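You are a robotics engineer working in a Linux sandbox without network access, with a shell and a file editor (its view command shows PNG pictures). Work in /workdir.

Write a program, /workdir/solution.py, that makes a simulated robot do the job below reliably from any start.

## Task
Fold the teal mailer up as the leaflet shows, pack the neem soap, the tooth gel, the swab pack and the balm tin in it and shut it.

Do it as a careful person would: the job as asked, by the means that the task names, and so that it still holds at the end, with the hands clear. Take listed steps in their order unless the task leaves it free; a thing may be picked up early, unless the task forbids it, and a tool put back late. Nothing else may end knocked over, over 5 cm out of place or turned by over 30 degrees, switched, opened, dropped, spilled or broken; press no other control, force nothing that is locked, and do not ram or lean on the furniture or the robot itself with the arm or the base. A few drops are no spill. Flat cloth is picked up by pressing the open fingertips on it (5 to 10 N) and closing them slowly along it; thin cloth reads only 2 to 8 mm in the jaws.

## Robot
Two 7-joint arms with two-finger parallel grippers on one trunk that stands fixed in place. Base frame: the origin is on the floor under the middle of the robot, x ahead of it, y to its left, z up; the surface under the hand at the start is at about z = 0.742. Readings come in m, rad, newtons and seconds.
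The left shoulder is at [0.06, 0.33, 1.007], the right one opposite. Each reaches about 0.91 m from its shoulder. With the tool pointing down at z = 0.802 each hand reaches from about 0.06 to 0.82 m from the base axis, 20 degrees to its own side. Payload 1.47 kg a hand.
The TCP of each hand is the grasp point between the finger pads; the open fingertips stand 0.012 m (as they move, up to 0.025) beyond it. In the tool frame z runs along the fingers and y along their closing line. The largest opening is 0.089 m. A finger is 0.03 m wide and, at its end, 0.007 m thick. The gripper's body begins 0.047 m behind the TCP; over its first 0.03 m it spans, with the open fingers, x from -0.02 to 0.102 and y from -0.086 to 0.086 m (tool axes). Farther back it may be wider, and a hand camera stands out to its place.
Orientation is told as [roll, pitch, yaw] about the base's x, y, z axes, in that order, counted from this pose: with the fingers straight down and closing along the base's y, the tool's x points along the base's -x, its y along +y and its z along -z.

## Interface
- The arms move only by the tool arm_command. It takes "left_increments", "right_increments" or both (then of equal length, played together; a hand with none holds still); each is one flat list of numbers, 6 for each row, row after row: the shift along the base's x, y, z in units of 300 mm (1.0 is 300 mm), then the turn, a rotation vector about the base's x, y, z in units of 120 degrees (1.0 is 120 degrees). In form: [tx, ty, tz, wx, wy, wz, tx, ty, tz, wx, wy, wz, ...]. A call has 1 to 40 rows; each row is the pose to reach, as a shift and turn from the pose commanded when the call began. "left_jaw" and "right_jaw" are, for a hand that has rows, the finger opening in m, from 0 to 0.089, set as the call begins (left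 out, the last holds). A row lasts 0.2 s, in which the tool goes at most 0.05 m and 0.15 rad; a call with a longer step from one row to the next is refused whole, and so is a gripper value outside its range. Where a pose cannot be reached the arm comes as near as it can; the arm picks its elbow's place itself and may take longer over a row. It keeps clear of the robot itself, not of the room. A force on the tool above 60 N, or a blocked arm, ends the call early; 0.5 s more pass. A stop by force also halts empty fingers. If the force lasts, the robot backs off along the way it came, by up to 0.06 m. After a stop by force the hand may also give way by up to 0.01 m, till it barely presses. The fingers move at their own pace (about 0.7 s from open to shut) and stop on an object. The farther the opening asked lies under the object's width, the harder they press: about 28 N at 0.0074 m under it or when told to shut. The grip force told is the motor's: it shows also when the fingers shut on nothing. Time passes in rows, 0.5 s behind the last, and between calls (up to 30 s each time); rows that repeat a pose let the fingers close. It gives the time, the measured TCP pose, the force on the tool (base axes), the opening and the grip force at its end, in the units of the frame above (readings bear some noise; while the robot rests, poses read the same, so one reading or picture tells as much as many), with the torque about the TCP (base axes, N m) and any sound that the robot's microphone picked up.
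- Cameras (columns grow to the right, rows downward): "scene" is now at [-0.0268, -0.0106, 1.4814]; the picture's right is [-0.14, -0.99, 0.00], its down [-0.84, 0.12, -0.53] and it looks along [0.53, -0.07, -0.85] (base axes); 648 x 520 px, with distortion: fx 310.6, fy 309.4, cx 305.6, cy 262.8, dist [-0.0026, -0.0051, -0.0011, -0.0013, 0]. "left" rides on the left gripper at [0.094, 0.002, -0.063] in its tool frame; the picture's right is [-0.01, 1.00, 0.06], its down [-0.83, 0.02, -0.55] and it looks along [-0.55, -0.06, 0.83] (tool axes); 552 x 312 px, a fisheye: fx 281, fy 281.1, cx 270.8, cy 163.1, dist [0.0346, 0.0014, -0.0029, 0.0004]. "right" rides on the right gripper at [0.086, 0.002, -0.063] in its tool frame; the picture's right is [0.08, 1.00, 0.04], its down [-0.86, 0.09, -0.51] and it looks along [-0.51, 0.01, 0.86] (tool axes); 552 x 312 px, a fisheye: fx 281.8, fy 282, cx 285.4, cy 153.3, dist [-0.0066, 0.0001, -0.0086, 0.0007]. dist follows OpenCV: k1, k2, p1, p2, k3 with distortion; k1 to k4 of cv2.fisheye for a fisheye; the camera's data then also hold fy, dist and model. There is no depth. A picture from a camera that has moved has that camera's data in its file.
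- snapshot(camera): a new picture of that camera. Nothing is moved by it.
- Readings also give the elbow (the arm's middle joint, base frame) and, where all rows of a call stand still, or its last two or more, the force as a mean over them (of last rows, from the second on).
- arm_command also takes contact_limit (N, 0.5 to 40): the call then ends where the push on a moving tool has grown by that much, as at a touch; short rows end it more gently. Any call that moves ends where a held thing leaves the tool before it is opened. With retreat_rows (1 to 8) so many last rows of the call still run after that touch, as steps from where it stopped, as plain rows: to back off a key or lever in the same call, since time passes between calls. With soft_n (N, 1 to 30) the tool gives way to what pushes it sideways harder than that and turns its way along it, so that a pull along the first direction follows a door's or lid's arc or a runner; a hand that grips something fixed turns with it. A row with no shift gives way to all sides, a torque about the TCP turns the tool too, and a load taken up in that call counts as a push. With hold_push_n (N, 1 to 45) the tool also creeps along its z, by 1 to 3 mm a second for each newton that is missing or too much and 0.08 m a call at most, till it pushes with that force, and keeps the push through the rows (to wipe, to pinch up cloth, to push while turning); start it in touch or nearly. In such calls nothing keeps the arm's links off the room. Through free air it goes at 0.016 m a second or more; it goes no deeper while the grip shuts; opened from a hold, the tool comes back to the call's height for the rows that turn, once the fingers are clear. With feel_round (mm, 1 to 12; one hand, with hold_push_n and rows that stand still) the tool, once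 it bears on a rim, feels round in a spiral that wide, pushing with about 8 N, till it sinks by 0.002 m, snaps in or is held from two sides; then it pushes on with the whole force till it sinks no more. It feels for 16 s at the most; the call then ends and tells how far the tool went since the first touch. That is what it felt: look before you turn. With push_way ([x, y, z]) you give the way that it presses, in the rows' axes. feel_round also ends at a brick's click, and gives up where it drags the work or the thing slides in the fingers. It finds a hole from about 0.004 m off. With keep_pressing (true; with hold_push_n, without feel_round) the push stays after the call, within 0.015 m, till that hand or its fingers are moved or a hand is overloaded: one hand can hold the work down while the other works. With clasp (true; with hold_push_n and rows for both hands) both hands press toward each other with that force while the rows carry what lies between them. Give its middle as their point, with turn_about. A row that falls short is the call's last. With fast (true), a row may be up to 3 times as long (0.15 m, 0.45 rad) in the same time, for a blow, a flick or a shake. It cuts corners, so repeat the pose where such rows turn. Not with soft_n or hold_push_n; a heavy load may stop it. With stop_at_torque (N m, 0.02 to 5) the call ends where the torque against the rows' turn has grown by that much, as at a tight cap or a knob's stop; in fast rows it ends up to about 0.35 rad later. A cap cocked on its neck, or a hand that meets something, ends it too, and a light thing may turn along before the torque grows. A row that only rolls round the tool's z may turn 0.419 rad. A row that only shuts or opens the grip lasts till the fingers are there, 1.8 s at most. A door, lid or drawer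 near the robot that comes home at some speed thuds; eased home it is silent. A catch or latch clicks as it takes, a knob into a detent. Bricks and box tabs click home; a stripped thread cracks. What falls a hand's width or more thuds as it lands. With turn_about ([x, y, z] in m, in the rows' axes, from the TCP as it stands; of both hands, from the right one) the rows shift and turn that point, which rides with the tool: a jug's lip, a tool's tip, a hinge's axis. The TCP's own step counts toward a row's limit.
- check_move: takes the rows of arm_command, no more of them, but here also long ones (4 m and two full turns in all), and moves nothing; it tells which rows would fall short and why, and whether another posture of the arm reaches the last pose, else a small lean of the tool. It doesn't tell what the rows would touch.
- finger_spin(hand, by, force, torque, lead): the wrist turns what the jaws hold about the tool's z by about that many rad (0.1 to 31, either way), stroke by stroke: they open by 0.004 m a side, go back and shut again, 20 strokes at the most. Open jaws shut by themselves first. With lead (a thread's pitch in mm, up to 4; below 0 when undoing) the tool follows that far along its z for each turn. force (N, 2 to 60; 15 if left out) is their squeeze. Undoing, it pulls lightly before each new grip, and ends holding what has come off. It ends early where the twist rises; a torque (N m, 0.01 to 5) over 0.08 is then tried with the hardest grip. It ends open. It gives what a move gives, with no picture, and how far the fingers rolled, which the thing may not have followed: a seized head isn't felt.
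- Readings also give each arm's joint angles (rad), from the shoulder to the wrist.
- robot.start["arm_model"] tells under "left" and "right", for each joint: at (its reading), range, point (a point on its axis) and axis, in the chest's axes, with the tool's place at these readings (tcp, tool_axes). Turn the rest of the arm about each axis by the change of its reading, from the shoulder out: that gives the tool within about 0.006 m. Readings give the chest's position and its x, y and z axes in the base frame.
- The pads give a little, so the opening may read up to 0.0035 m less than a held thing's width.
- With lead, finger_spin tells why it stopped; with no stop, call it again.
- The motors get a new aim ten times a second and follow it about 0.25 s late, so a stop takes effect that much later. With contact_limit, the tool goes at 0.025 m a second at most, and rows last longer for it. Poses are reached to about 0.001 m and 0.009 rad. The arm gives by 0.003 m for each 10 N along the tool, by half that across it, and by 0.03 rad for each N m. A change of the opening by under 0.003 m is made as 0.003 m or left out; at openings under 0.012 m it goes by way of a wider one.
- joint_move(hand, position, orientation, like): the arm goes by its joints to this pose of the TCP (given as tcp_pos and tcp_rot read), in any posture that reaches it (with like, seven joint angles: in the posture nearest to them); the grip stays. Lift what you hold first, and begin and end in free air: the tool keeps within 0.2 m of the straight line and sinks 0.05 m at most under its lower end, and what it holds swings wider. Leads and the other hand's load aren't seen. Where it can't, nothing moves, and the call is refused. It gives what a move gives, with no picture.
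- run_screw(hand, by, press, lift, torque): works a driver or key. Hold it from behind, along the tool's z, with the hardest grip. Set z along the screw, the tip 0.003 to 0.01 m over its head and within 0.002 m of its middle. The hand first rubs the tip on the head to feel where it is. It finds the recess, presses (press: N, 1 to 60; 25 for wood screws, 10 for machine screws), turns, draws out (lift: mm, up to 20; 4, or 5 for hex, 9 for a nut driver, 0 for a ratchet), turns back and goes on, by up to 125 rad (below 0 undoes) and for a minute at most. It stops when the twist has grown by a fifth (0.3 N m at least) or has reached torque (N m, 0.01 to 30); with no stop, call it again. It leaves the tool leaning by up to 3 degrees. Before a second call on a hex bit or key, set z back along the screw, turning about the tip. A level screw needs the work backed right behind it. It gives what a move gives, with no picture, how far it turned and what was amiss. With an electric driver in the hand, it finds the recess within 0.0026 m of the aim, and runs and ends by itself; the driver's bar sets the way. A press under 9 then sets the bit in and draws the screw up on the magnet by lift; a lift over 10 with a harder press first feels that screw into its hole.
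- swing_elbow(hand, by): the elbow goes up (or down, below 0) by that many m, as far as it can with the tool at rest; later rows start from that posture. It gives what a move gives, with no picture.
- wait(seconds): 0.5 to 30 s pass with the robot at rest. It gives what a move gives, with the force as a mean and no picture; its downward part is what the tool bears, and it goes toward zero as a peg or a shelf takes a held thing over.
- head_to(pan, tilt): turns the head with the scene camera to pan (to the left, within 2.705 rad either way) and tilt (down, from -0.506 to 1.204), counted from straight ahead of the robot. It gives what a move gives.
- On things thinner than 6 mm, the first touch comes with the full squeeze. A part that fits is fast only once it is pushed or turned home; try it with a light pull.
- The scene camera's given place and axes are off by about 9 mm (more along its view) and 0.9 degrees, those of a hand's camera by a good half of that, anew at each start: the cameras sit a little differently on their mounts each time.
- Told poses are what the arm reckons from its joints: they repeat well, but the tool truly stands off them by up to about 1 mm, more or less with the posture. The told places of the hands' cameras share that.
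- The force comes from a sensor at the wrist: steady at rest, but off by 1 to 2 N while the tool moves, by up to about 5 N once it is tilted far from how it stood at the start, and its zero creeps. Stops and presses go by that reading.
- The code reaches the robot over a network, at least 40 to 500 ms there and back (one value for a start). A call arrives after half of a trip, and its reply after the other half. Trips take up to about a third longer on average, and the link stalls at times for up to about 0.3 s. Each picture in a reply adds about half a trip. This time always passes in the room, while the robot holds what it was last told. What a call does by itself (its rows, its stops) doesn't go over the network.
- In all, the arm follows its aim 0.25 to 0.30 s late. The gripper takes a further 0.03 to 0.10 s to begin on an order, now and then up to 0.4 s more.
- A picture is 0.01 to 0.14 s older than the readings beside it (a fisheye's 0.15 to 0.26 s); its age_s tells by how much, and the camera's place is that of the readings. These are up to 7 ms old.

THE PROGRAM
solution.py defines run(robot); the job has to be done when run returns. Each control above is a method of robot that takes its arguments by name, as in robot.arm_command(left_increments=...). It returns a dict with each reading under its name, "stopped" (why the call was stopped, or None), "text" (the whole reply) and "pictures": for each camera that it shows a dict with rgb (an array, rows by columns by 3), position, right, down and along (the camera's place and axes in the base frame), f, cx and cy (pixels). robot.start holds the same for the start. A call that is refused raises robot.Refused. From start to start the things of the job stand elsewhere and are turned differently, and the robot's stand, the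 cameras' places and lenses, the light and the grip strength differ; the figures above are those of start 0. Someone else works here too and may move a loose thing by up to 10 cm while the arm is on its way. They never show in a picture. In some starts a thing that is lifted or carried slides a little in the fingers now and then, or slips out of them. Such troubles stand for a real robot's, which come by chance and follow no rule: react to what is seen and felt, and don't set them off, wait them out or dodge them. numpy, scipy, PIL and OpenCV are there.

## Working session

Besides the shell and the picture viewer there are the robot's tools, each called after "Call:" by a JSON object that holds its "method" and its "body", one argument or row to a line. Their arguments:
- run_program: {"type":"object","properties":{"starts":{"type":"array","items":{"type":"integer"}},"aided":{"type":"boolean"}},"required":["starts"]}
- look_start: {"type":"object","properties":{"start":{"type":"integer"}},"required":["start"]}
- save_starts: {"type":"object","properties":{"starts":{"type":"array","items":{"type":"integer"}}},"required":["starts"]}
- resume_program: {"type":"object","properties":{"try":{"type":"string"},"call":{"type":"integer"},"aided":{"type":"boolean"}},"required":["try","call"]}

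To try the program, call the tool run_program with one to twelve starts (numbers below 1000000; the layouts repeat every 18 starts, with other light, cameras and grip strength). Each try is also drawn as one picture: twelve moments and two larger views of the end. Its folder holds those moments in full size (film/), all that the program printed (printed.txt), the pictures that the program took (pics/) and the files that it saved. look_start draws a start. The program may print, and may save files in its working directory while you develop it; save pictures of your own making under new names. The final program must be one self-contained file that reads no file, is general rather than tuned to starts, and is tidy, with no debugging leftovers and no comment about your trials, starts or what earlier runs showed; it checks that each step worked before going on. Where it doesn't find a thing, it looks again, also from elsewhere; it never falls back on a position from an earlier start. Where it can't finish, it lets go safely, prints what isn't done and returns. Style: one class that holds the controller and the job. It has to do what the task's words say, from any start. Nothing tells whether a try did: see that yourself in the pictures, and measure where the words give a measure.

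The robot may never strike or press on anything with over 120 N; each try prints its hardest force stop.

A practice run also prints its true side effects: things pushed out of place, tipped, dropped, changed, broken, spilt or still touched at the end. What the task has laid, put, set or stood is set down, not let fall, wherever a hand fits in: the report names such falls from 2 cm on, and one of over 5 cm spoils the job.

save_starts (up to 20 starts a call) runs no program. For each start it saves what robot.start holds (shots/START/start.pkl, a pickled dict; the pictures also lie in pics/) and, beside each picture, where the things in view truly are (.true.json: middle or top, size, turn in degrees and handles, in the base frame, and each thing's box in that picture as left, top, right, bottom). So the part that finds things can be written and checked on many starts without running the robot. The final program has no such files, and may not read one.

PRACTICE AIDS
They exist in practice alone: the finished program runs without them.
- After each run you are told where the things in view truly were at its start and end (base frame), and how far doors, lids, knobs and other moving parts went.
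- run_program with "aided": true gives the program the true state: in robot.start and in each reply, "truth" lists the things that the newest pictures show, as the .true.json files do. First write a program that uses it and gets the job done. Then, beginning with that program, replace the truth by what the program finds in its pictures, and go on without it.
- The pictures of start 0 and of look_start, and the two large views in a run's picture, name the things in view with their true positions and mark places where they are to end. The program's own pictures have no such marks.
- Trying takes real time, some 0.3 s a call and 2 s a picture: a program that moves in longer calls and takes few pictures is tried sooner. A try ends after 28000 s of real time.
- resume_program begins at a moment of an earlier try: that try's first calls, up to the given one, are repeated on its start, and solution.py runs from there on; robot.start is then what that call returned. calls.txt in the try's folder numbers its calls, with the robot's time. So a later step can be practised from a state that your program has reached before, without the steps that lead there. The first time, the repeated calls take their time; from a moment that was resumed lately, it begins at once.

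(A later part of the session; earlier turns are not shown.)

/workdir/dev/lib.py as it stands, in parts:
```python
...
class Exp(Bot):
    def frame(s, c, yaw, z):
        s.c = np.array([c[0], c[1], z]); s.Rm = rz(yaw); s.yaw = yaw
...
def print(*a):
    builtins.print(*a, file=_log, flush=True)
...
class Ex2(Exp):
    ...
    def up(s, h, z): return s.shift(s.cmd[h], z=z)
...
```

```bash
mkdir -p /workdir/src; cd /workdir/src; cat > a_head.py <<'E'
"""Fold a flat roll-end mailer, pack four toiletries in it and shut it.

Lengths are in mm, angles in degrees, poses are 4x4 matrices in the base frame.
The mailer's frame lies on the table under the middle of its floor, with u to
the right, v toward the lid and z up.  A hand, or a side of the mailer, is named
by its sign: +1 is right, -1 is left.

A crease keeps only about 0.6 of the angle at which it was held, so each panel
that has to stand by itself is bent far past upright and held there a while.
"""
import cv2
import numpy as np
from scipy.spatial.transform import Rotation

RIGHT, LEFT = 1, -1
HANDS = {RIGHT: "right", LEFT: "left"}
U, V, Z = np.eye(3)

# The mailer: board thickness, creases round the floor, height of the walls.
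BOARD, SIDE, END, WALL = 3.0, 98.2, 52.4, 49.0
RIM = WALL + BOARD / 2
LID = 102.0
SIDE_MIDDLE, INSIDE_U, INSIDE_V = 94.75, 89.8, 50.9

# Its panels: parent, direction in which each lies from its crease, outline when flat.
EAR = [(94.8, 55.5), (141, 56), (144, 60), (144, 84), (120, 98.5), (94.8, 100)]
WING = [(87, 104.5), (95, 105.5), (105, 111), (117, 124), (128.5, 147), (128.5, 183), (87, 197.5)]
FLAP = [(83, 203.2), (83, 225), (79, 238), (71, 245), (60, 247)]
PANELS = {
    "floor": (None, V, [(SIDE, -END), (SIDE, END), (-SIDE, END), (-SIDE, -END)]),
    "front": ("floor", -V, [(94.8, -END), (94.8, -100.8), (-94.8, -100.8), (-94.8, -END)]),
    "back": ("floor", V, [(94.8, END), (94.8, 101.3), (-94.8, 101.3), (-94.8, END)]),
    "lid": ("back", V, [(87, 101.3), (87, 203.2), (-87, 203.2), (-87, 101.3)]),
    "flap": ("lid", V, FLAP + [(-u, v) for u, v in FLAP[::-1]]),
    **{(name, s): (parent, s * U, [(s * u, v) for u, v in outline])
       for s in HANDS for name, parent, outline in (
           ("front ear", "front", [(u, -v) for u, v in EAR]),
           ("back ear", "back", EAR),
           ("wing", "lid", WING),
           ("outer", "floor", [(SIDE, -54), (147.2, -54), (147.2, 54), (SIDE, 54)]),
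           ("top", ("outer", s), [(147.2, -50), (154.1, -50), (154.1, 50), (147.2, 50)]),
           ("inner", ("top", s), [(154.1, -50), (203, -46.5), (203, 46.5), (154.1, 50)]))},
}

# Colours: least and greatest hue, least saturation.  Sizes are nominal and get measured.
TEAL = (145, 200, 0.28)
SOAP, GEL, SWABS, TIN = "neem soap", "tooth gel", "swab pack", "balm tin"
COLOURS = {SOAP: (78, 135, 0.3), GEL: (-20, 20, 0.5), SWABS: (201, 245, 0.25), TIN: (28, 58, 0.6)}
SIZES = {SOAP: (68, 42, 20), GEL: (93, 27, 20), SWABS: (76, 36, 18), TIN: (48, 48, 18)}

# A finger: half its width, its thickness at the tip and 10 mm farther up.
FINGER_HALF, FINGER_TIP, FINGER_SHANK = 15.0, 7.0, 13.3
OPEN = 88.5


def pose(position=(0, 0, 0), turn=(0, 0, 0)):
    """The pose with this position and this rotation vector."""
    matrix = np.eye(4)
    matrix[:3, :3] = cv2.Rodrigues(np.radians(np.array(turn, float)))[0]
    matrix[:3, 3] = position
    return matrix


def about(point, turn):
    """The motion that turns by a rotation vector about a point."""
    return pose(point, turn) @ pose(-np.array(point, float))


def apply(matrix, points):
    return np.asarray(points, float) @ matrix[:3, :3].T + matrix[:3, 3]


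def between(start, end):
    """The shift and the rotation vector from one pose to another."""
    turn = Rotation.from_matrix(end[:3, :3] @ start[:3, :3].T)
    return end[:3, 3] - start[:3, 3], np.degrees(turn.as_rotvec())


def heading(matrix):
    """How far a frame is turned from the one whose v points straight ahead."""
    return np.degrees(np.arctan2(matrix[1, 1], matrix[0, 1]))


def cos_sin(angle):
    return np.array([np.cos(np.radians(angle)), np.sin(np.radians(angle))])


def unit(vectors):
    return vectors / (np.linalg.norm(vectors, axis=-1, keepdims=True) + 1e-12)


def tip_length(opening):
    """How far the fingertips stand beyond the TCP."""
    return np.sqrt(55.0 ** 2 - (opening / 2 - 9.0) ** 2) - 29.9


DOWN = pose(turn=180 * V)


def tool(u, v, z, yaw=0, lean=(0, 0), opening=0, spot=(0, 0, 0)):
    """The TCP pose that puts a spot of the fingers (tool axes, from between the tips) at u, v, z.

    At yaw 0 the jaws close along u and the camera is toward -v; lean tips the wrist toward +u, +v.
    """
    return (pose((u, v, z), (-lean[1], lean[0], 0)) @ pose(turn=(90 + yaw) * Z) @ DOWN
            @ pose(-np.array(spot, float) - tip_length(opening) * Z))


class MailerJob:
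    """Drives the robot through the job.  A step that goes wrong raises RuntimeError."""

    def __init__(self, robot):
        self.robot = robot
        self.reading = robot.start
        self.arms = robot.start["arm_model"]
        self.aim = {s: self.measured(s) for s in HANDS}      # where each hand is told to be
        self.sag = {s: 0.0 for s in HANDS}                   # error of each hand's told height
        self.mounts = {name: np.zeros(6) for name in ("scene", "left", "right")}  # camera errors
        self.table = 742.0                                   # height of the table top
        self.edge = None                                     # its near edge, x as a polynomial of y
        self.box = None                                      # pose of the mailer
        self.angles = {name: 0.0 for name in PANELS}         # its creases
        self.sizes = {name: np.array(size, float) for name, size in SIZES.items()}
        self.carrying = False

E
cat > b_motion.py <<'E'
    # ------------------------------------------------------------------ motion

    def measured(self, s):
        matrix = pose(1000 * np.array(self.reading[HANDS[s] + "_tcp_pos"]))
        matrix[:3, :3] = Rotation.from_euler("xyz", self.reading[HANDS[s] + "_tcp_rot"]).as_matrix()
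        return matrix @ DOWN

    def opening(self, s):
        return 1000 * self.reading[HANDS[s] + "_gripper_width"]

    def fingertips(self, s):
        return apply(self.measured(s), tip_length(self.opening(s)) * Z) - self.sag[s] * Z

    def at(self, *place, **how):
        """A tool pose given in the mailer's frame."""
        return self.box @ tool(*place, **how)

    def shifted(self, matrix, u=0, v=0, z=0):
        return pose(self.box[:3, :3] @ (u, v, z)) @ matrix

    def call(self, control, **arguments):
        """Run one control of the robot and return why it stopped early, if it did."""
        try:
            self.reading = getattr(self.robot, control)(**arguments)
        except self.robot.Refused as refusal:
            raise RuntimeError(f"a move was refused: {refusal}") from refusal
        short = [s for s in HANDS if HANDS[s] + " hand out of reach" in self.reading["text"]]
        for s in HANDS if self.reading["stopped"] else short:
            self.aim[s] = pose(-self.sag[s] * Z) @ self.measured(s)
        if short:
            raise RuntimeError(f"the {HANDS[short[0]]} hand fell short of its aim")
        return self.reading["stopped"]

    def move(self, paths, jaws=None, step=40, hold=0, touch=None):
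        """Take hands along equally long lists of poses, at most step mm a row.

        hold adds rows at rest.  With touch (N) the move ends at a contact and returns True.
        """
        rows, last = [], dict(self.aim)
        for goals in zip(*paths.values()):
            legs = {s: between(last[s], goal) for s, goal in zip(paths, goals)}
            count = int(max(max(np.linalg.norm(shift) / step, np.linalg.norm(turn) / 7.5)
                            for shift, turn in legs.values()) - 1e-6) + 1
            rows += [{s: pose(shift * part) @ about(last[s][:3, 3], turn * part) @ last[s]
                      for s, (shift, turn) in legs.items()} for part in np.arange(1, count + 1) / count]
            last = rows[-1]
        rows += [last] * hold
        options = {HANDS[s] + "_jaw": float(np.clip(width, 0, OPEN)) / 1000 for s, width in (jaws or {}).items()}
        if touch:
            options["contact_limit"] = touch
        while rows:
            batch, before = rows[:40], dict(self.aim)
            for s in batch[0]:
                legs = [between(self.aim[s], row[s]) for row in batch]
                options[HANDS[s] + "_increments"] = np.ravel([(shift / 300, turn / 120) for shift, turn in legs]).tolist()
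            stopped = self.call("arm_command", **options)
            if not stopped:
                self.aim.update(batch[-1])
                rows = rows[40:]
            elif "left the tool" in stopped and not self.carrying:
                # Card that springs off the fingers reads as a lost load: go on from that row.
                rows = [{**before, **row} for row in rows[min(int(stopped.split()[3]), len(batch)) - 1:]]
            elif touch and "left the tool" not in stopped:
                return True
            else:
                raise RuntimeError(stopped)
        return False

    def go(self, s, *path, jaw=None, **how):
        """move() for one hand; without a path it stays where it is."""
        return self.move({s: path or [self.aim[s]]}, None if jaw is None else {s: jaw}, **how)

    def posture(self, s, goal):
        """Joint angles that reach the goal with the elbow straight up, and how far they miss it."""
        arm = {key: np.array(value) for key, value in self.arms[HANDS[s]].items()}
        chest = np.array(self.reading["chest position"])
        points, axes = 1000 * (arm["point"] + chest), unit(arm["axis"])
        home = pose(1000 * (arm["tcp"] + chest), np.degrees(Rotation.from_matrix(arm["tool_axes"].T).as_rotvec()))
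        wrist = apply(goal, -250 * Z) - points[1]
        found = []
        for roll in (-2, 0, 2):
            joints = np.array([s * np.arctan2(wrist[1], wrist[0]), 0, 0, 2.1, 0, 1, roll])
            for _ in range(30):
                chain, lines = np.eye(4), []
                for point, axis, angle in zip(points, axes, np.degrees(joints - arm["at"])):
                    lines.append((apply(chain, point), chain[:3, :3] @ axis))
                    chain = chain @ about(point, axis * angle)
                reached = chain @ home
                shift, turn = between(reached, goal)
                slopes = np.array([[*np.cross(axis, reached[:3, 3] - point) / 1000, *axis] for point, axis in lines]).T
                slopes[:, 2] = 0
                change = slopes.T @ np.linalg.solve(slopes @ slopes.T + 1e-4 * np.eye(6), [*shift / 1000, *np.radians(turn)])
                joints = np.clip(joints + change / max(1, abs(change).max() / 0.3), *arm["range"].T)
                if abs(change).max() < 1e-3:
                    break
            found.append((joints, np.linalg.norm(shift) + np.linalg.norm(turn)))
        return min(found, key=lambda entry: round(entry[1]) + abs(entry[0][4]) / 10)

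    def swing(self, s, goal):
        """Go through free air by the joints, which also unwinds the wrist."""
        shift, turn = between(self.aim[s], goal)
        if np.linalg.norm(shift) + np.linalg.norm(turn) < 1:
            return
        angles = Rotation.from_matrix((goal @ DOWN)[:3, :3]).as_euler("xyz")
        stopped = self.call("joint_move", hand=HANDS[s], position=((goal[:3, 3] + self.sag[s] * Z) / 1000).tolist(),
                            orientation=angles.tolist(), like=self.posture(s, goal)[0].tolist())
        if stopped:
            raise RuntimeError(stopped)
        self.aim[s] = goal

    def stand_back(self, *hands):
        """Take hands up and out of the head camera's view of the table."""
        for s in hands or HANDS:
            self.swing(s, pose((340, -400 * s, self.table + 260), -60 * s * Z) @ DOWN)

E
cat > c_vision.py <<'E'
    # ------------------------------------------------------------------ vision

    def snap(self, name):
        shot = dict(self.robot.snapshot(camera=name)["pictures"][name], name=name)
        shot["rgb"] = cv2.GaussianBlur(shot["rgb"].astype(np.float32) / 255, (0, 0), 0.7)
        shot["pose"] = pose(1000 * np.array(shot["position"]))
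        shot["pose"][:3, :3] = np.transpose([shot["right"], shot["down"], shot["along"]])
        return shot

    def camera(self, shot, mounts=None):
        error = (mounts or self.mounts)[shot["name"]]
        return shot["pose"] @ pose(error[:3], error[3:])

    @staticmethod
    def project(shot, camera, points):
        x, y, z = np.moveaxis(apply(np.linalg.inv(camera), points), -1, 0)
        k = shot["dist"]
        if shot["model"] == "fisheye":
            radius = np.hypot(x, y) + 1e-9
            angle = np.minimum(np.arctan2(radius, z), 1.4)
            scale = angle * np.polyval([*k[::-1], 1], angle ** 2) / radius
            a, b = x * scale, y * scale
        else:
            x, y = np.clip([x, y] / np.maximum(z, 1), -1.5, 1.5)
            square = x * x + y * y
            scale = np.polyval([k[4], k[1], k[0], 1], square)
            a = x * scale + 2 * k[2] * x * y + k[3] * (square + 2 * x * x)
            b = y * scale + 2 * k[3] * x * y + k[2] * (square + 2 * y * y)
        return np.stack([shot["cx"] + shot["f"] * a, shot["cy"] + shot["fy"] * b], -1)

    @staticmethod
    def sample(image, pixels):
        pixels = pixels.astype(np.float32)
        return cv2.remap(image, pixels[..., 0], pixels[..., 1], cv2.INTER_LINEAR)

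    @staticmethod
    def coloured(image, colour):
        low, high, least = colour
        hue, saturation, value = np.moveaxis(cv2.cvtColor(image, cv2.COLOR_RGB2HSV), -1, 0)
        return (((hue - low) % 360 < high - low) & (saturation > least) & (value > 0.06)).astype(np.uint8)

    def from_above(self, shot, height):
        """The picture as a map of the plane at a height over the table, on GRID."""
        return self.sample(shot["rgb"], self.project(shot, self.camera(shot), GRID + (self.table + height) * Z))

    def fit(self, trace, start, spread, reaches=(8, 5, 3, 2, 2)):
        """Adjust parameters until a model's outline lies on the edges in the pictures.

        trace(x) yields, for each picture, an image that is about 1 on the thing and 0 beside it,
        a function from parameters to the pixels of the outline, and the outward normals there.
        Returns the parameters and the share of the outline that was found.
        """
        start, spread = np.array(start, float), np.array(spread, float)
        x, share = start.copy(), 0.0
        for reach in reaches:
            slopes, gaps, count = [np.zeros((0, len(x)))], [[]], 0
            offsets = np.arange(-reach - 1.5, reach + 1.6, 0.5)
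            for image, outline, normals in trace(x):
                pixels = outline(x)
                in_view = np.all((pixels > reach + 2) & (pixels < np.array(image.shape[::-1]) - reach - 3), axis=1)
                if not in_view.any():
                    continue
                profile = self.sample(image, pixels[:, None] + offsets[:, None] * normals[:, None])
                fall = profile[:, :-4] - profile[:, 4:]
                best = np.argmax(fall[:, 1:-1] * (1 - 0.4 * abs(offsets[3:-3]) / reach), axis=1)
                before, peak, after = (fall[np.arange(len(best)), best + k] for k in range(3))
                found = in_view & (peak > 0.15) & (peak >= np.maximum(before, after))
                gaps.append((offsets[best + 3] + 0.25 * (after - before) / (2 * peak - before - after + 1e-9))[found])
                slopes.append(np.transpose([100 * np.sum((outline(x + nudge / 100) - pixels) * normals, axis=1)
                                            for nudge in np.diag(spread)])[found])
                count += in_view.sum()
            slopes, gaps = np.concatenate(slopes), np.concatenate(gaps)
            change = np.zeros(len(x))
            for _ in range(6):
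                weighted = slopes.T / (1 + ((gaps - slopes @ change) * 4 / reach) ** 2) * (2 / reach) ** 2
                change = np.linalg.solve(weighted @ slopes + np.eye(len(x)), weighted @ gaps - (x - start) / spread)
            x += change * spread
            share = np.sum(abs(gaps - slopes @ change) < 1.5) / max(count, 1)
        return x, share

    @staticmethod
    def panel_poses(box, angles):
        """For each panel, the motion from its outline when flat to its middle plane now."""
        poses = {None: box @ pose(BOARD / 2 * Z)}
        for name, (parent, outward, outline) in PANELS.items():
            axis = np.array([outward[1], -outward[0], 0])
            poses[name] = poses[parent] @ about((*outline[0], 0), angles[name] * axis)
        return poses

    @staticmethod
    def depth(poses, eye, rays):
        """How far each ray from the eye goes until it meets a panel."""
        nearest = np.full(len(rays), np.inf)
        for name, (_, _, outline) in PANELS.items():
            origin, local = apply(np.linalg.inv(poses[name]), eye), rays @ poses[name][:3, :3]
            way = (np.sign(origin[2]) * BOARD / 2 - origin[2]) / (local[:, 2] + 1e-12)
            corners = np.array(outline, float)
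            to_hit = (origin + way[:, None] * local)[:, None, :2] - corners
            edges = np.roll(corners, -1, axis=0) - corners
            sides = edges[:, 0] * to_hit[..., 1] - edges[:, 1] * to_hit[..., 0]
            hit = (way > 0) & (np.all(sides > 0, axis=1) | np.all(sides < 0, axis=1))
            nearest[hit] = np.minimum(nearest, way)[hit]
        return nearest

    def trace_mailer(self, shot, model, x):
        """The visible outline of the mailer, for fit(); model(x) gives its panels and the camera errors."""
        poses, mounts = model(x)
        camera = self.camera(shot, mounts)
        eye, index, marks, along, outward = camera[:3, 3], [], [], [], []
        for number, (name, (_, _, outline)) in enumerate(PANELS.items()):
            face = np.sign(apply(np.linalg.inv(poses[name]), eye)[2]) * BOARD / 2
            corners = np.array([(u, v, face) for u, v in outline])
            for a, b in zip(corners, np.roll(corners, -1, axis=0)):
                count = round(np.linalg.norm(b - a) / 6)
                index += [number] * count
                marks += [(*(a + (b - a) * (k + 0.5) / count), 1) for k in range(count)]
                along += [poses[name][:3, :3] @ unit(b - a)] * count
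                outward += [poses[name][:3, :3] @ (a - corners.mean(axis=0))] * count
        index, marks, along = np.array(index), np.array(marks), np.array(along)

        def placed(panels):
            return np.einsum("nij,nj->ni", np.array([panels[name][:3] for name in PANELS])[index], marks)

        points = placed(poses)
        far = np.linalg.norm(points - eye, axis=1)
        beside = unit(np.cross(points - eye, along))
        beside *= np.sign(np.sum(beside * outward, axis=1, keepdims=True))
        shown = ((self.depth(poses, eye, unit(points - eye)) > far - 2)
                 & (self.depth(poses, eye, unit(points + 6 * beside - eye)) > far + 15))
        pixels = self.project(shot, camera, points)
        normals = unit(self.project(shot, camera, points + along) - pixels)[:, ::-1] * (1, -1)
        normals *= np.sign(np.sum(normals * (self.project(shot, camera, points + beside) - pixels), axis=1, keepdims=True))

        def outline_at(values):
            panels, errors = model(values)
            return self.project(shot, self.camera(shot, errors), placed(panels)[shown])

        teal = shot["rgb"] @ np.float32([-1, 0.5, 0.5]) / (shot["rgb"].sum(axis=2) + 0.25)
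        return teal / 0.2, outline_at, normals[shown]

    def footprint(self, box, eye=None):
        """The mailer as a mask on GRID, seen from straight above or cast on the table from an eye."""
        mask, poses = np.zeros(GRID.shape[:2], np.uint8), self.panel_poses(box, self.angles)
        for name, (_, _, outline) in PANELS.items():
            points = apply(poses[name], [(u, v, 0) for u, v in outline])
            if eye is not None:
                points = eye + (points - eye) * (eye[2] - self.table) / (eye[2] - points[:, 2:])
            cv2.fillConvexPoly(mask, np.round((points - GRID[0, 0])[:, 1::-1] / CELL).astype(np.int32), 1)
        return mask

    def search_mailer(self, shot):
        """The mailer's rough pose, from its teal shape anywhere on the table."""
        teal = self.coloured(self.from_above(shot, 0), TEAL).astype(np.float32)
        matches = []
        for yaw in range(0, 360, 4):
            box = pose((500, 0, self.table), yaw * Z)
            mask = self.footprint(box, self.camera(shot)[:3, 3])
            halo = cv2.dilate(mask, np.ones((9, 9)))
            column, row, width, height = cv2.boundingRect(halo)
            template = (2.0 * mask - halo)[row:row + height, column:column + width].astype(np.float32)
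            _, score, _, place = cv2.minMaxLoc(cv2.matchTemplate(teal, template, cv2.TM_CCORR))
            shift = CELL * np.array([place[1] - row, place[0] - column, 0])
            matches.append((score - 0.4 * mask.sum(), pose(shift) @ box))
        return max(matches, key=lambda match: match[0])[1]

    def fit_mailer(self, shots, box, creases):
        """Refine the mailer's pose and the angles of some creases; also returns the share found."""
        def unpack(x):
            return box @ pose((x[0], x[1], 0), x[2] * Z), {**self.angles, **dict(zip(creases, x[3:]))}

        def model(x):
            return self.panel_poses(*unpack(x)), self.mounts

        best, share = self.fit(lambda x: [self.trace_mailer(shot, model, x) for shot in shots],
                               [0, 0, 0, *(self.angles[name] for name in creases)],
                               [8, 8, 4] + [6] * len(creases), (10, 6, 4, 3, 2))
        return (*unpack(best), share)

    def calibrate(self, shots):
        """Find how the cameras sit on their mounts, with the flat blank as the target."""
        def unpack(x):
            return self.box @ pose((x[0], x[1], 0), x[2] * Z), dict(zip(self.mounts, x[3:].reshape(3, 6)))

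        def model(x):
            box, mounts = unpack(x)
            return self.panel_poses(box, self.angles), mounts

        best, share = self.fit(lambda x: [self.trace_mailer(shot, model, x) for shot in shots], np.zeros(21),
                               [20, 20, 5] + [8, 8, 8, 1, 1, 1] * 3, (24, 18, 12, 8, 5, 3, 2, 2))
        if share < 0.6:
            raise RuntimeError("the cameras do not agree on the blank")
        self.box, self.mounts = unpack(best)
        return share

E
python3 - <<'E'
s=open('/workdir/src/a_head.py').read()
s=s.replace('''OPEN = 88.5
''','''OPEN = 88.5

# The map of the table: x and y of each cell.
CELL = 3
GRID = np.moveaxis(np.mgrid[100:1050:CELL, -700:700:CELL, 0:1], 0, -1)[:, :, 0].astype(float)
''')
open('/workdir/src/a_head.py','w').write(s)
E
cat > /workdir/tmp/off.py <<'E'
import glob,pickle,json,os,time,sys
import numpy as np, cv2
np.set_printoptions(precision=2,suppress=True,linewidth=200)
src=''.join(open(f).read() for f in sorted(glob.glob('/workdir/src/[a-y]_*.py')))
open('/workdir/tmp/job.py','w').write(src)
sys.path.insert(0,'/workdir/tmp')
from job import *
class Fake:
    def __init__(s,st): s.start=st; s.pics=st.get('pictures')
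    def snapshot(s,camera): return {'pictures':s.pics}
def load(k):
    st=pickle.load(open(f'/workdir/shots/{k}/start.pkl','rb')); j=MailerJob(Fake(st))
    T={t['name']:t for c in ('left','right','scene') for t in json.load(open(f'/workdir/shots/{k}/pics/000_{c}.true.json'))['things']}
    j.table=np.mean([T['teal mailer']['foot_top_z'][0],T['teal mailer']['foot_top_z'][1]-.003,T['teal mailer']['centre'][2]-.0015])*1000
    return j,T
STARTS=sorted(map(int,os.listdir('/workdir/shots')))
def draw(j,shot,sc=2,extra=()):
    im=cv2.resize((np.clip(shot['rgb'],0,1)**0.8*255).astype(np.uint8),None,fx=sc,fy=sc,interpolation=cv2.INTER_CUBIC)
    _,o,n=j.trace_mailer(shot,lambda x:(j.panel_poses(j.box,j.angles),j.mounts),None)
    for p in o(None): cv2.circle(im,tuple(np.round((p+.5)*sc-.5).astype(int).tolist()),1,(255,0,0),-1)
    for P in extra:
        for p in P: cv2.circle(im,tuple(np.round((p+.5)*sc-.5).astype(int).tolist()),1,(255,0,255),-1)
    return im[::-1,::-1,::-1] if shot['name']!='scene' else im[...,::-1]
def mont(ims,cols,out='/workdir/tmp/a.png'):
    H=max(i.shape[0] for i in ims);W=max(i.shape[1] for i in ims)
    ims=[cv2.copyMakeBorder(np.ascontiguousarray(i),0,H-i.shape[0],0,W-i.shape[1],0) for i in ims]
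    while len(ims)%cols: ims.append(ims[0]*0)
    cv2.imwrite(out,np.vstack([np.hstack(ims[i:i+cols]) for i in range(0,len(ims),cols)]))
E
cd /workdir/tmp; cat > t1.py <<'E'
from off import *
for k in STARTS[:20]:
    j,T=load(k); t=time.time()
    sh=[j.snap(n) for n in ('scene','left','right')]
    j.box=j.search_mailer(sh[0]); m=T['teal mailer']; c=np.array(m['centre'][:2])*1000; t1=time.time()-t
    e0=j.box[:2,3]-c
    try: s=j.calibrate(sh)
    except RuntimeError: s=0
    print(k,e0,j.box[:2,3]-c,round((heading(j.box)-90-m['yaw']+180)%360-180,1),round(s,2),round(t1,1),round(time.time()-t,1),j.mounts['scene'],j.mounts['left'])
mont([draw(j,s) for s in sh[1:]],1)
E
python3 t1.py
```

```text
0 [10.  2.] [10.  2.] 0.0 0 0.2 0.6 [0. 0. 0. 0. 0. 0.] [0. 0. 0. 0. 0. 0.]
1 [21.  2.] [21.  2.] 0.0 0 0.1 0.6 [0. 0. 0. 0. 0. 0.] [0. 0. 0. 0. 0. 0.]
2 [-2. -4.] [-2. -4.] 2.0 0 0.1 0.6 [0. 0. 0. 0. 0. 0.] [0. 0. 0. 0. 0. 0.]
3 [27.  2.] [27.  2.] 2.0 0 0.1 0.6 [0. 0. 0. 0. 0. 0.] [0. 0. 0. 0. 0. 0.]
4 [18. -5.] [18. -5.] 1.0 0 0.2 0.6 [0. 0. 0. 0. 0. 0.] [0. 0. 0. 0. 0. 0.]
5 [ 7. 15.] [ 7. 15.] 1.0 0 0.1 0.6 [0. 0. 0. 0. 0. 0.] [0. 0. 0. 0. 0. 0.]
6 [-4. 11.] [-4. 11.] -1.0 0 0.1 0.6 [0. 0. 0. 0. 0. 0.] [0. 0. 0. 0. 0. 0.]
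7 [ 10. -28.] [ 10. -28.] -1.0 0 0.1 0.6 [0. 0. 0. 0. 0. 0.] [0. 0. 0. 0. 0. 0.]
8 [-2.  1.] [-2.  1.] 0.0 0 0.1 0.6 [0. 0. 0. 0. 0. 0.] [0. 0. 0. 0. 0. 0.]
9 [ 2. -1.] [ 2. -1.] -2.0 0 0.1 0.6 [0. 0. 0. 0. 0. 0.] [0. 0. 0. 0. 0. 0.]
10 [ 20. -19.] [ 20. -19.] 0.0 0 0.1 0.6 [0. 0. 0. 0. 0. 0.] [0. 0. 0. 0. 0. 0.]
11 [-13.   2.] [-13.   2.] -2.0 0 0.2 0.7 [0. 0. 0. 0. 0. 0.] [0. 0. 0. 0. 0. 0.]
12 [4. 7.] [4. 7.] 0.0 0 0.2 0.7 [0. 0. 0. 0. 0. 0.] [0. 0. 0. 0. 0. 0.]
13 [14.  6.] [14.  6.] 0.0 0 0.2 0.6 [0. 0. 0. 0. 0. 0.] [0. 0. 0. 0. 0. 0.]
14 [-13.   5.] [-13.   5.] -1.0 0 0.2 0.6 [0. 0. 0. 0. 0. 0.] [0. 0. 0. 0. 0. 0.]
15 [22. -9.] [22. -9.] 0.0 0 0.2 0.6 [0. 0. 0. 0. 0. 0.] [0. 0. 0. 0. 0. 0.]
16 [-10.  33.] [-10.  33.] 0.0 0 0.2 0.6 [0. 0. 0. 0. 0. 0.] [0. 0. 0. 0. 0. 0.]
17 [0. 2.] [0. 2.] 0.0 0 0.1 0.6 [0. 0. 0. 0. 0. 0.] [0. 0. 0. 0. 0. 0.]
18 [-11.   2.] [-11.   2.] 0.0 0 0.1 0.6 [0. 0. 0. 0. 0. 0.] [0. 0. 0. 0. 0. 0.]
19 [-3. -7.] [-3. -7.] 0.0 0 0.1 0.6 [0. 0. 0. 0. 0. 0.] [0. 0. 0. 0. 0. 0.]
```

View /workdir/tmp/a.png

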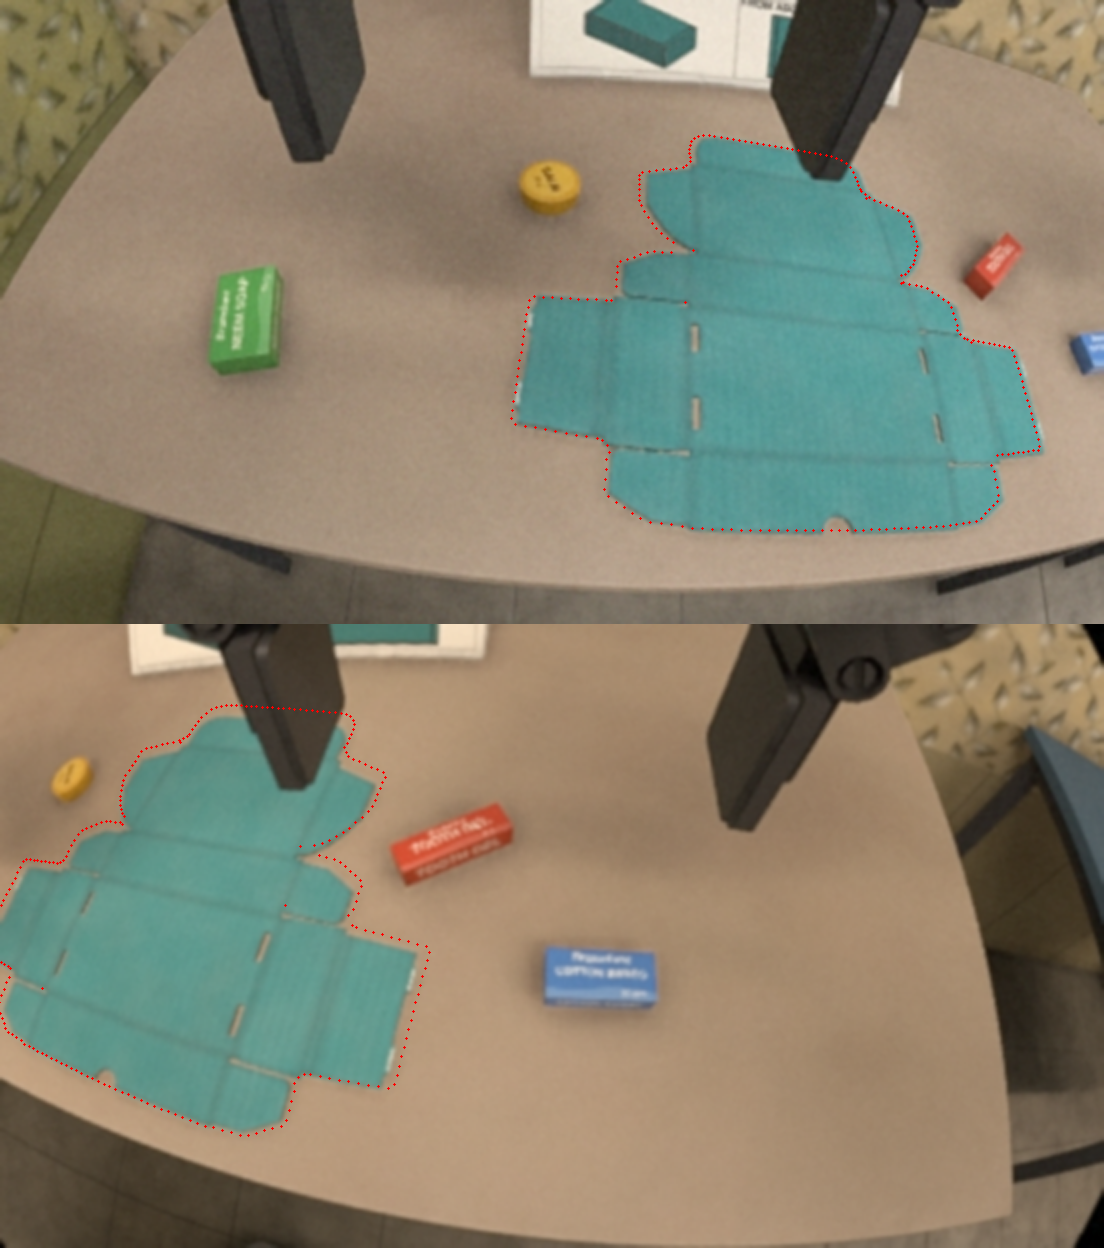

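```bash
cd /workdir/tmp; sed -i 's/if share < 0.6:/if share < 0.0:/' ../src/c_vision.py; python3 t1.py
```

```text
0 [10.  2.] [ 0.75 -1.61] 0.4 0.52 0.2 0.6 [ 2.28  0.28 -6.69 -0.33  0.12 -0.16] [ 2.85  1.59  1.51 -0.25 -0.1   0.46]
1 [21.  2.] [9.07 4.2 ] -0.4 0.44 0.1 0.6 [ -1.63   4.53 -19.71  -0.47   0.01  -0.22] [-0.15 12.82 -3.37 -0.03 -0.66 -0.1 ]
2 [-2. -4.] [ 0.85 -1.23] -0.3 0.51 0.1 0.6 [ 0.45 -3.21 -6.36  0.03 -0.07  0.56] [ 1.39  1.64 -4.14 -0.02  0.24 -0.28]
3 [27.  2.] [ 2.9  -1.04] 0.6 0.48 0.1 0.6 [ 1.9   3.28 -2.88 -0.84  0.15 -0.43] [ 3.63  4.91  3.94 -0.44  0.1   0.47]
4 [18. -5.] [1.59 0.43] 0.2 0.55 0.1 0.6 [-0.02  3.43 -3.45 -0.39 -0.5  -0.21] [ 3.75  8.67 -1.54 -0.25  0.12  0.13]
5 [ 7. 15.] [3.6  2.34] 0.3 0.47 0.1 0.6 [ 1.46 -4.42  0.31 -0.5   0.5  -0.09] [ 6.25  1.68 -0.91  0.1   0.05 -0.22]
6 [-4. 11.] [4.24 2.22] 0.4 0.53 0.2 0.6 [ 2.92 -0.01 -6.75  0.53  0.56 -0.38] [ 3.53  3.88 -5.68 -0.39 -0.25 -0.15]
7 [ 10. -28.] [ 5.89 -3.51] -0.1 0.51 0.2 0.7 [-2.34  1.57 -9.87 -0.09 -1.22  0.77] [-1.42  6.46 -6.55 -0.33 -0.04  0.27]
8 [-2.  1.] [8.29 3.15] 0.4 0.48 0.2 0.6 [ -1.74  -6.4  -21.48   0.36  -0.27   0.06] [ 2.63  8.44 -2.57 -0.07 -0.23 -0.09]
9 [ 2. -1.] [-0.85 -3.98] 0.2 0.53 0.1 0.6 [-0.85  1.34 -4.14 -0.07  0.09 -0.4 ] [-2.39 -1.53 11.94 -0.23  0.02 -0.36]
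10 [ 20. -19.] [ 3.46 -5.8 ] -0.5 0.51 0.1 0.6 [-2.02  0.97  0.81 -0.71 -0.49 -0.24] [ 2.02  4.05 -4.15  0.03 -0.46 -0.26]
11 [-13.   2.] [-1.05  0.92] 0.1 0.47 0.1 0.6 [ 1.15 -5.85 -3.45  0.43  0.1  -0.52] [ 6.35  0.8  -4.87  0.29 -0.06  0.27]
12 [4. 7.] [ 6.59 -1.97] -0.8 0.42 0.1 0.6 [ 1.46 -2.85 -8.8  -0.02  0.   -0.72] [ 7.18  5.47 -6.56  0.3  -0.37  0.22]
13 [14.  6.] [ 2.33 -3.94] -0.5 0.48 0.1 0.6 [ 2.84 -2.15  0.4  -0.61  0.52  0.31] [  8.97   3.55 -12.69   0.5    0.05   0.03]
14 [-13.   5.] [ 2.71 -3.34] -0.3 0.48 0.2 0.6 [ -0.05   0.93 -17.7    0.88   0.4    0.18] [-0.29  5.68  5.25 -0.06 -0.23 -0.81]
15 [22. -9.] [-1.45 -1.48] -0.0 0.46 0.1 0.6 [-0.12 -0.1   5.05 -1.12 -0.46  1.16] [-1.37  1.66 -2.52  0.35 -0.21 -0.95]
16 [-10.  33.] [1.26 8.6 ] 0.4 0.5 0.2 0.6 [ 5.19 -3.14 -7.17  0.43  1.15 -0.9 ] [ 7.98  2.86 -1.2   0.33  0.09  0.26]
17 [0. 2.] [ 8.52 -3.67] 0.2 0.46 0.1 0.6 [  0.05   3.62 -16.39   0.54   0.37   0.17] [-1.15  5.31 -0.01  0.09 -0.15 -0.28]
18 [-11.   2.] [-2.69 -2.91] 0.3 0.49 0.2 0.6 [ 1.77  1.36 -8.51  0.46  0.11 -0.24] [ 1.15 -1.15  8.72  0.08  0.14  0.14]
19 [-3. -7.] [ 2.8  -2.38] -0.1 0.53 0.1 0.6 [ -1.22  -0.11 -10.22   0.26  -0.02   0.12] [ 6.1   3.98  1.89 -0.18  0.42 -0.36]
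```

View /workdir/tmp/a.png

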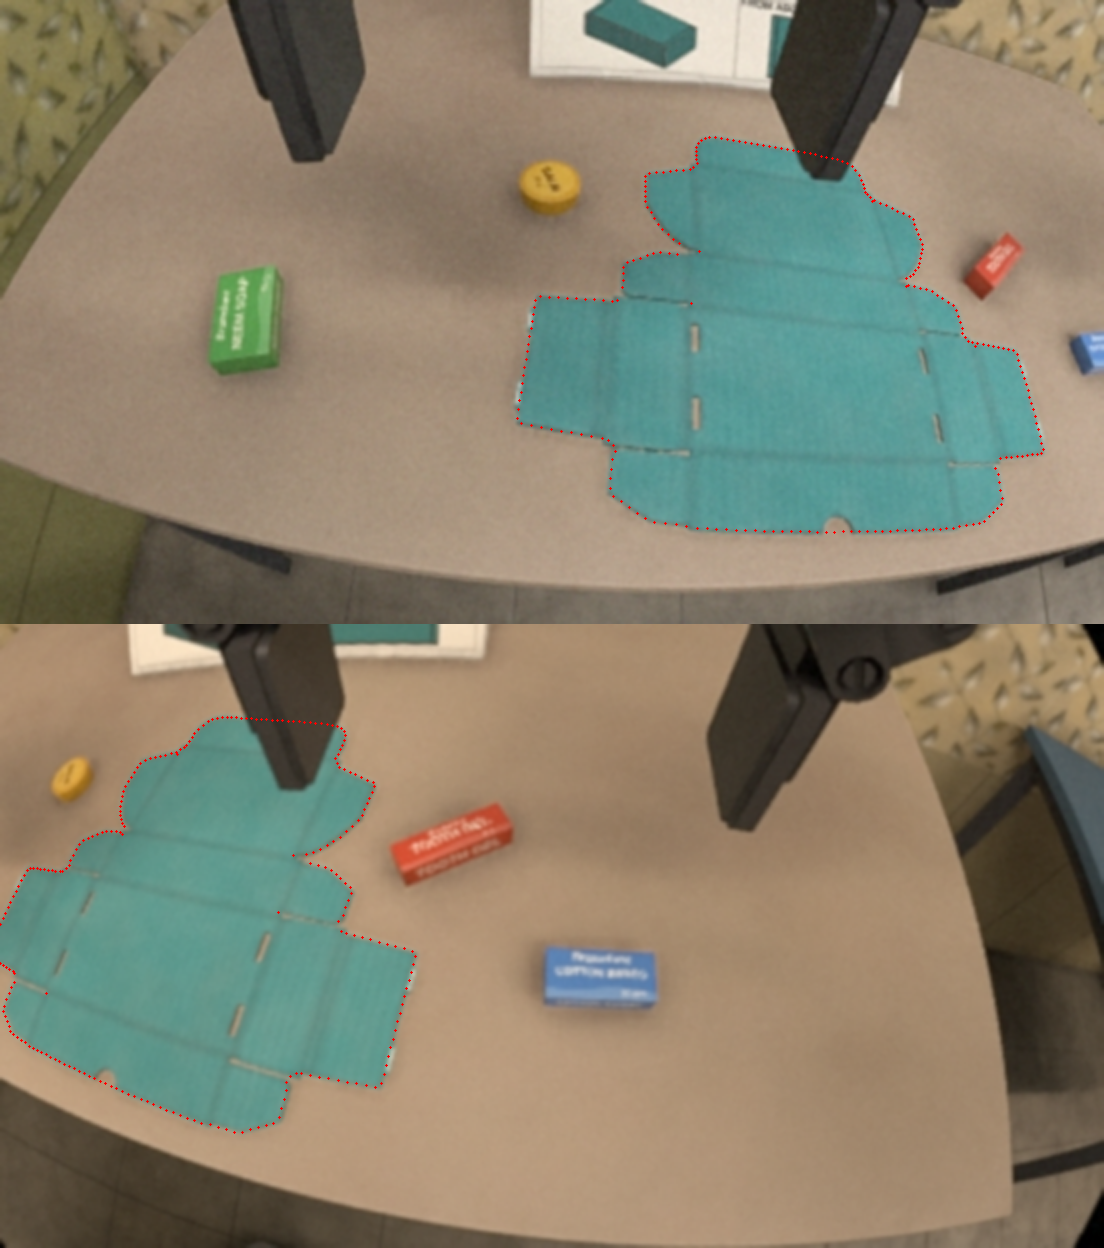

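```bash
cd /workdir/src; python3 - <<'E'
s=open('c_vision.py').read()
s=s.replace('''                best = np.argmax(fall[:, 1:-1] * (1 - 0.4 * abs(offsets[3:-3]) / reach), axis=1)
                before, peak, after = (fall[np.arange(len(best)), best + k] for k in range(3))
                found = in_view & (peak > 0.15) & (peak >= np.maximum(before, after))
''','''                peaks = fall[:, 1:-1] * (fall[:, 1:-1] >= np.maximum(np.maximum(fall[:, :-2], fall[:, 2:]), 0.12))
                best = np.argmax(peaks * (1 - 0.4 * abs(offsets[3:-3]) / reach), axis=1)
                before, peak, after = (fall[np.arange(len(best)), best + k] for k in range(3))
                found = in_view & peaks.any(axis=1)
''').replace('share < 0.0','share < 0.6')
open('c_vision.py','w').write(s)
E
cd ../tmp; python3 t1.py | cut -c1-60 | head -8; cat > t2.py <<'E'
from off import *
ims=[]
for k in STARTS[:36]:
    j,T=load(k); sh=j.snap('scene'); im=j.from_above(sh,0)[20:130,100:366][::-1,::-1]
    ims.append((np.clip(im/im.mean()*0.5,0,1)*255).astype(np.uint8)[...,::-1])
mont(ims,6)
E
python3 t2.py
```

```text
0 [10.  2.] [ 0.68 -1.09] 0.4 0.96 0.2 0.6 [ 1.95 -1.25 -9.1
1 [21.  2.] [8.52 3.55] -0.3 0.91 0.1 0.6 [ -2.41   2.02 -24
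2 [-2. -4.] [ 0.48 -1.24] -0.2 0.96 0.1 0.6 [ 0.02 -6.07 -8.
3 [27.  2.] [ 2.37 -0.84] 0.5 0.94 0.1 0.6 [ 3.02  1.35 -4.9
4 [18. -5.] [1.57 1.24] 0.1 0.96 0.1 0.6 [-0.55  4.38 -3.81 
5 [ 7. 15.] [0.49 1.3 ] 0.3 0.97 0.1 0.6 [ 3.14 -8.59 -2.   
6 [-4. 11.] [4.55 1.1 ] 0.4 0.96 0.1 0.6 [ 2.79  0.09 -7.23 
7 [ 10. -28.] [ 5.79 -3.35] -0.1 0.93 0.2 0.6 [ -2.86  -1.16
```

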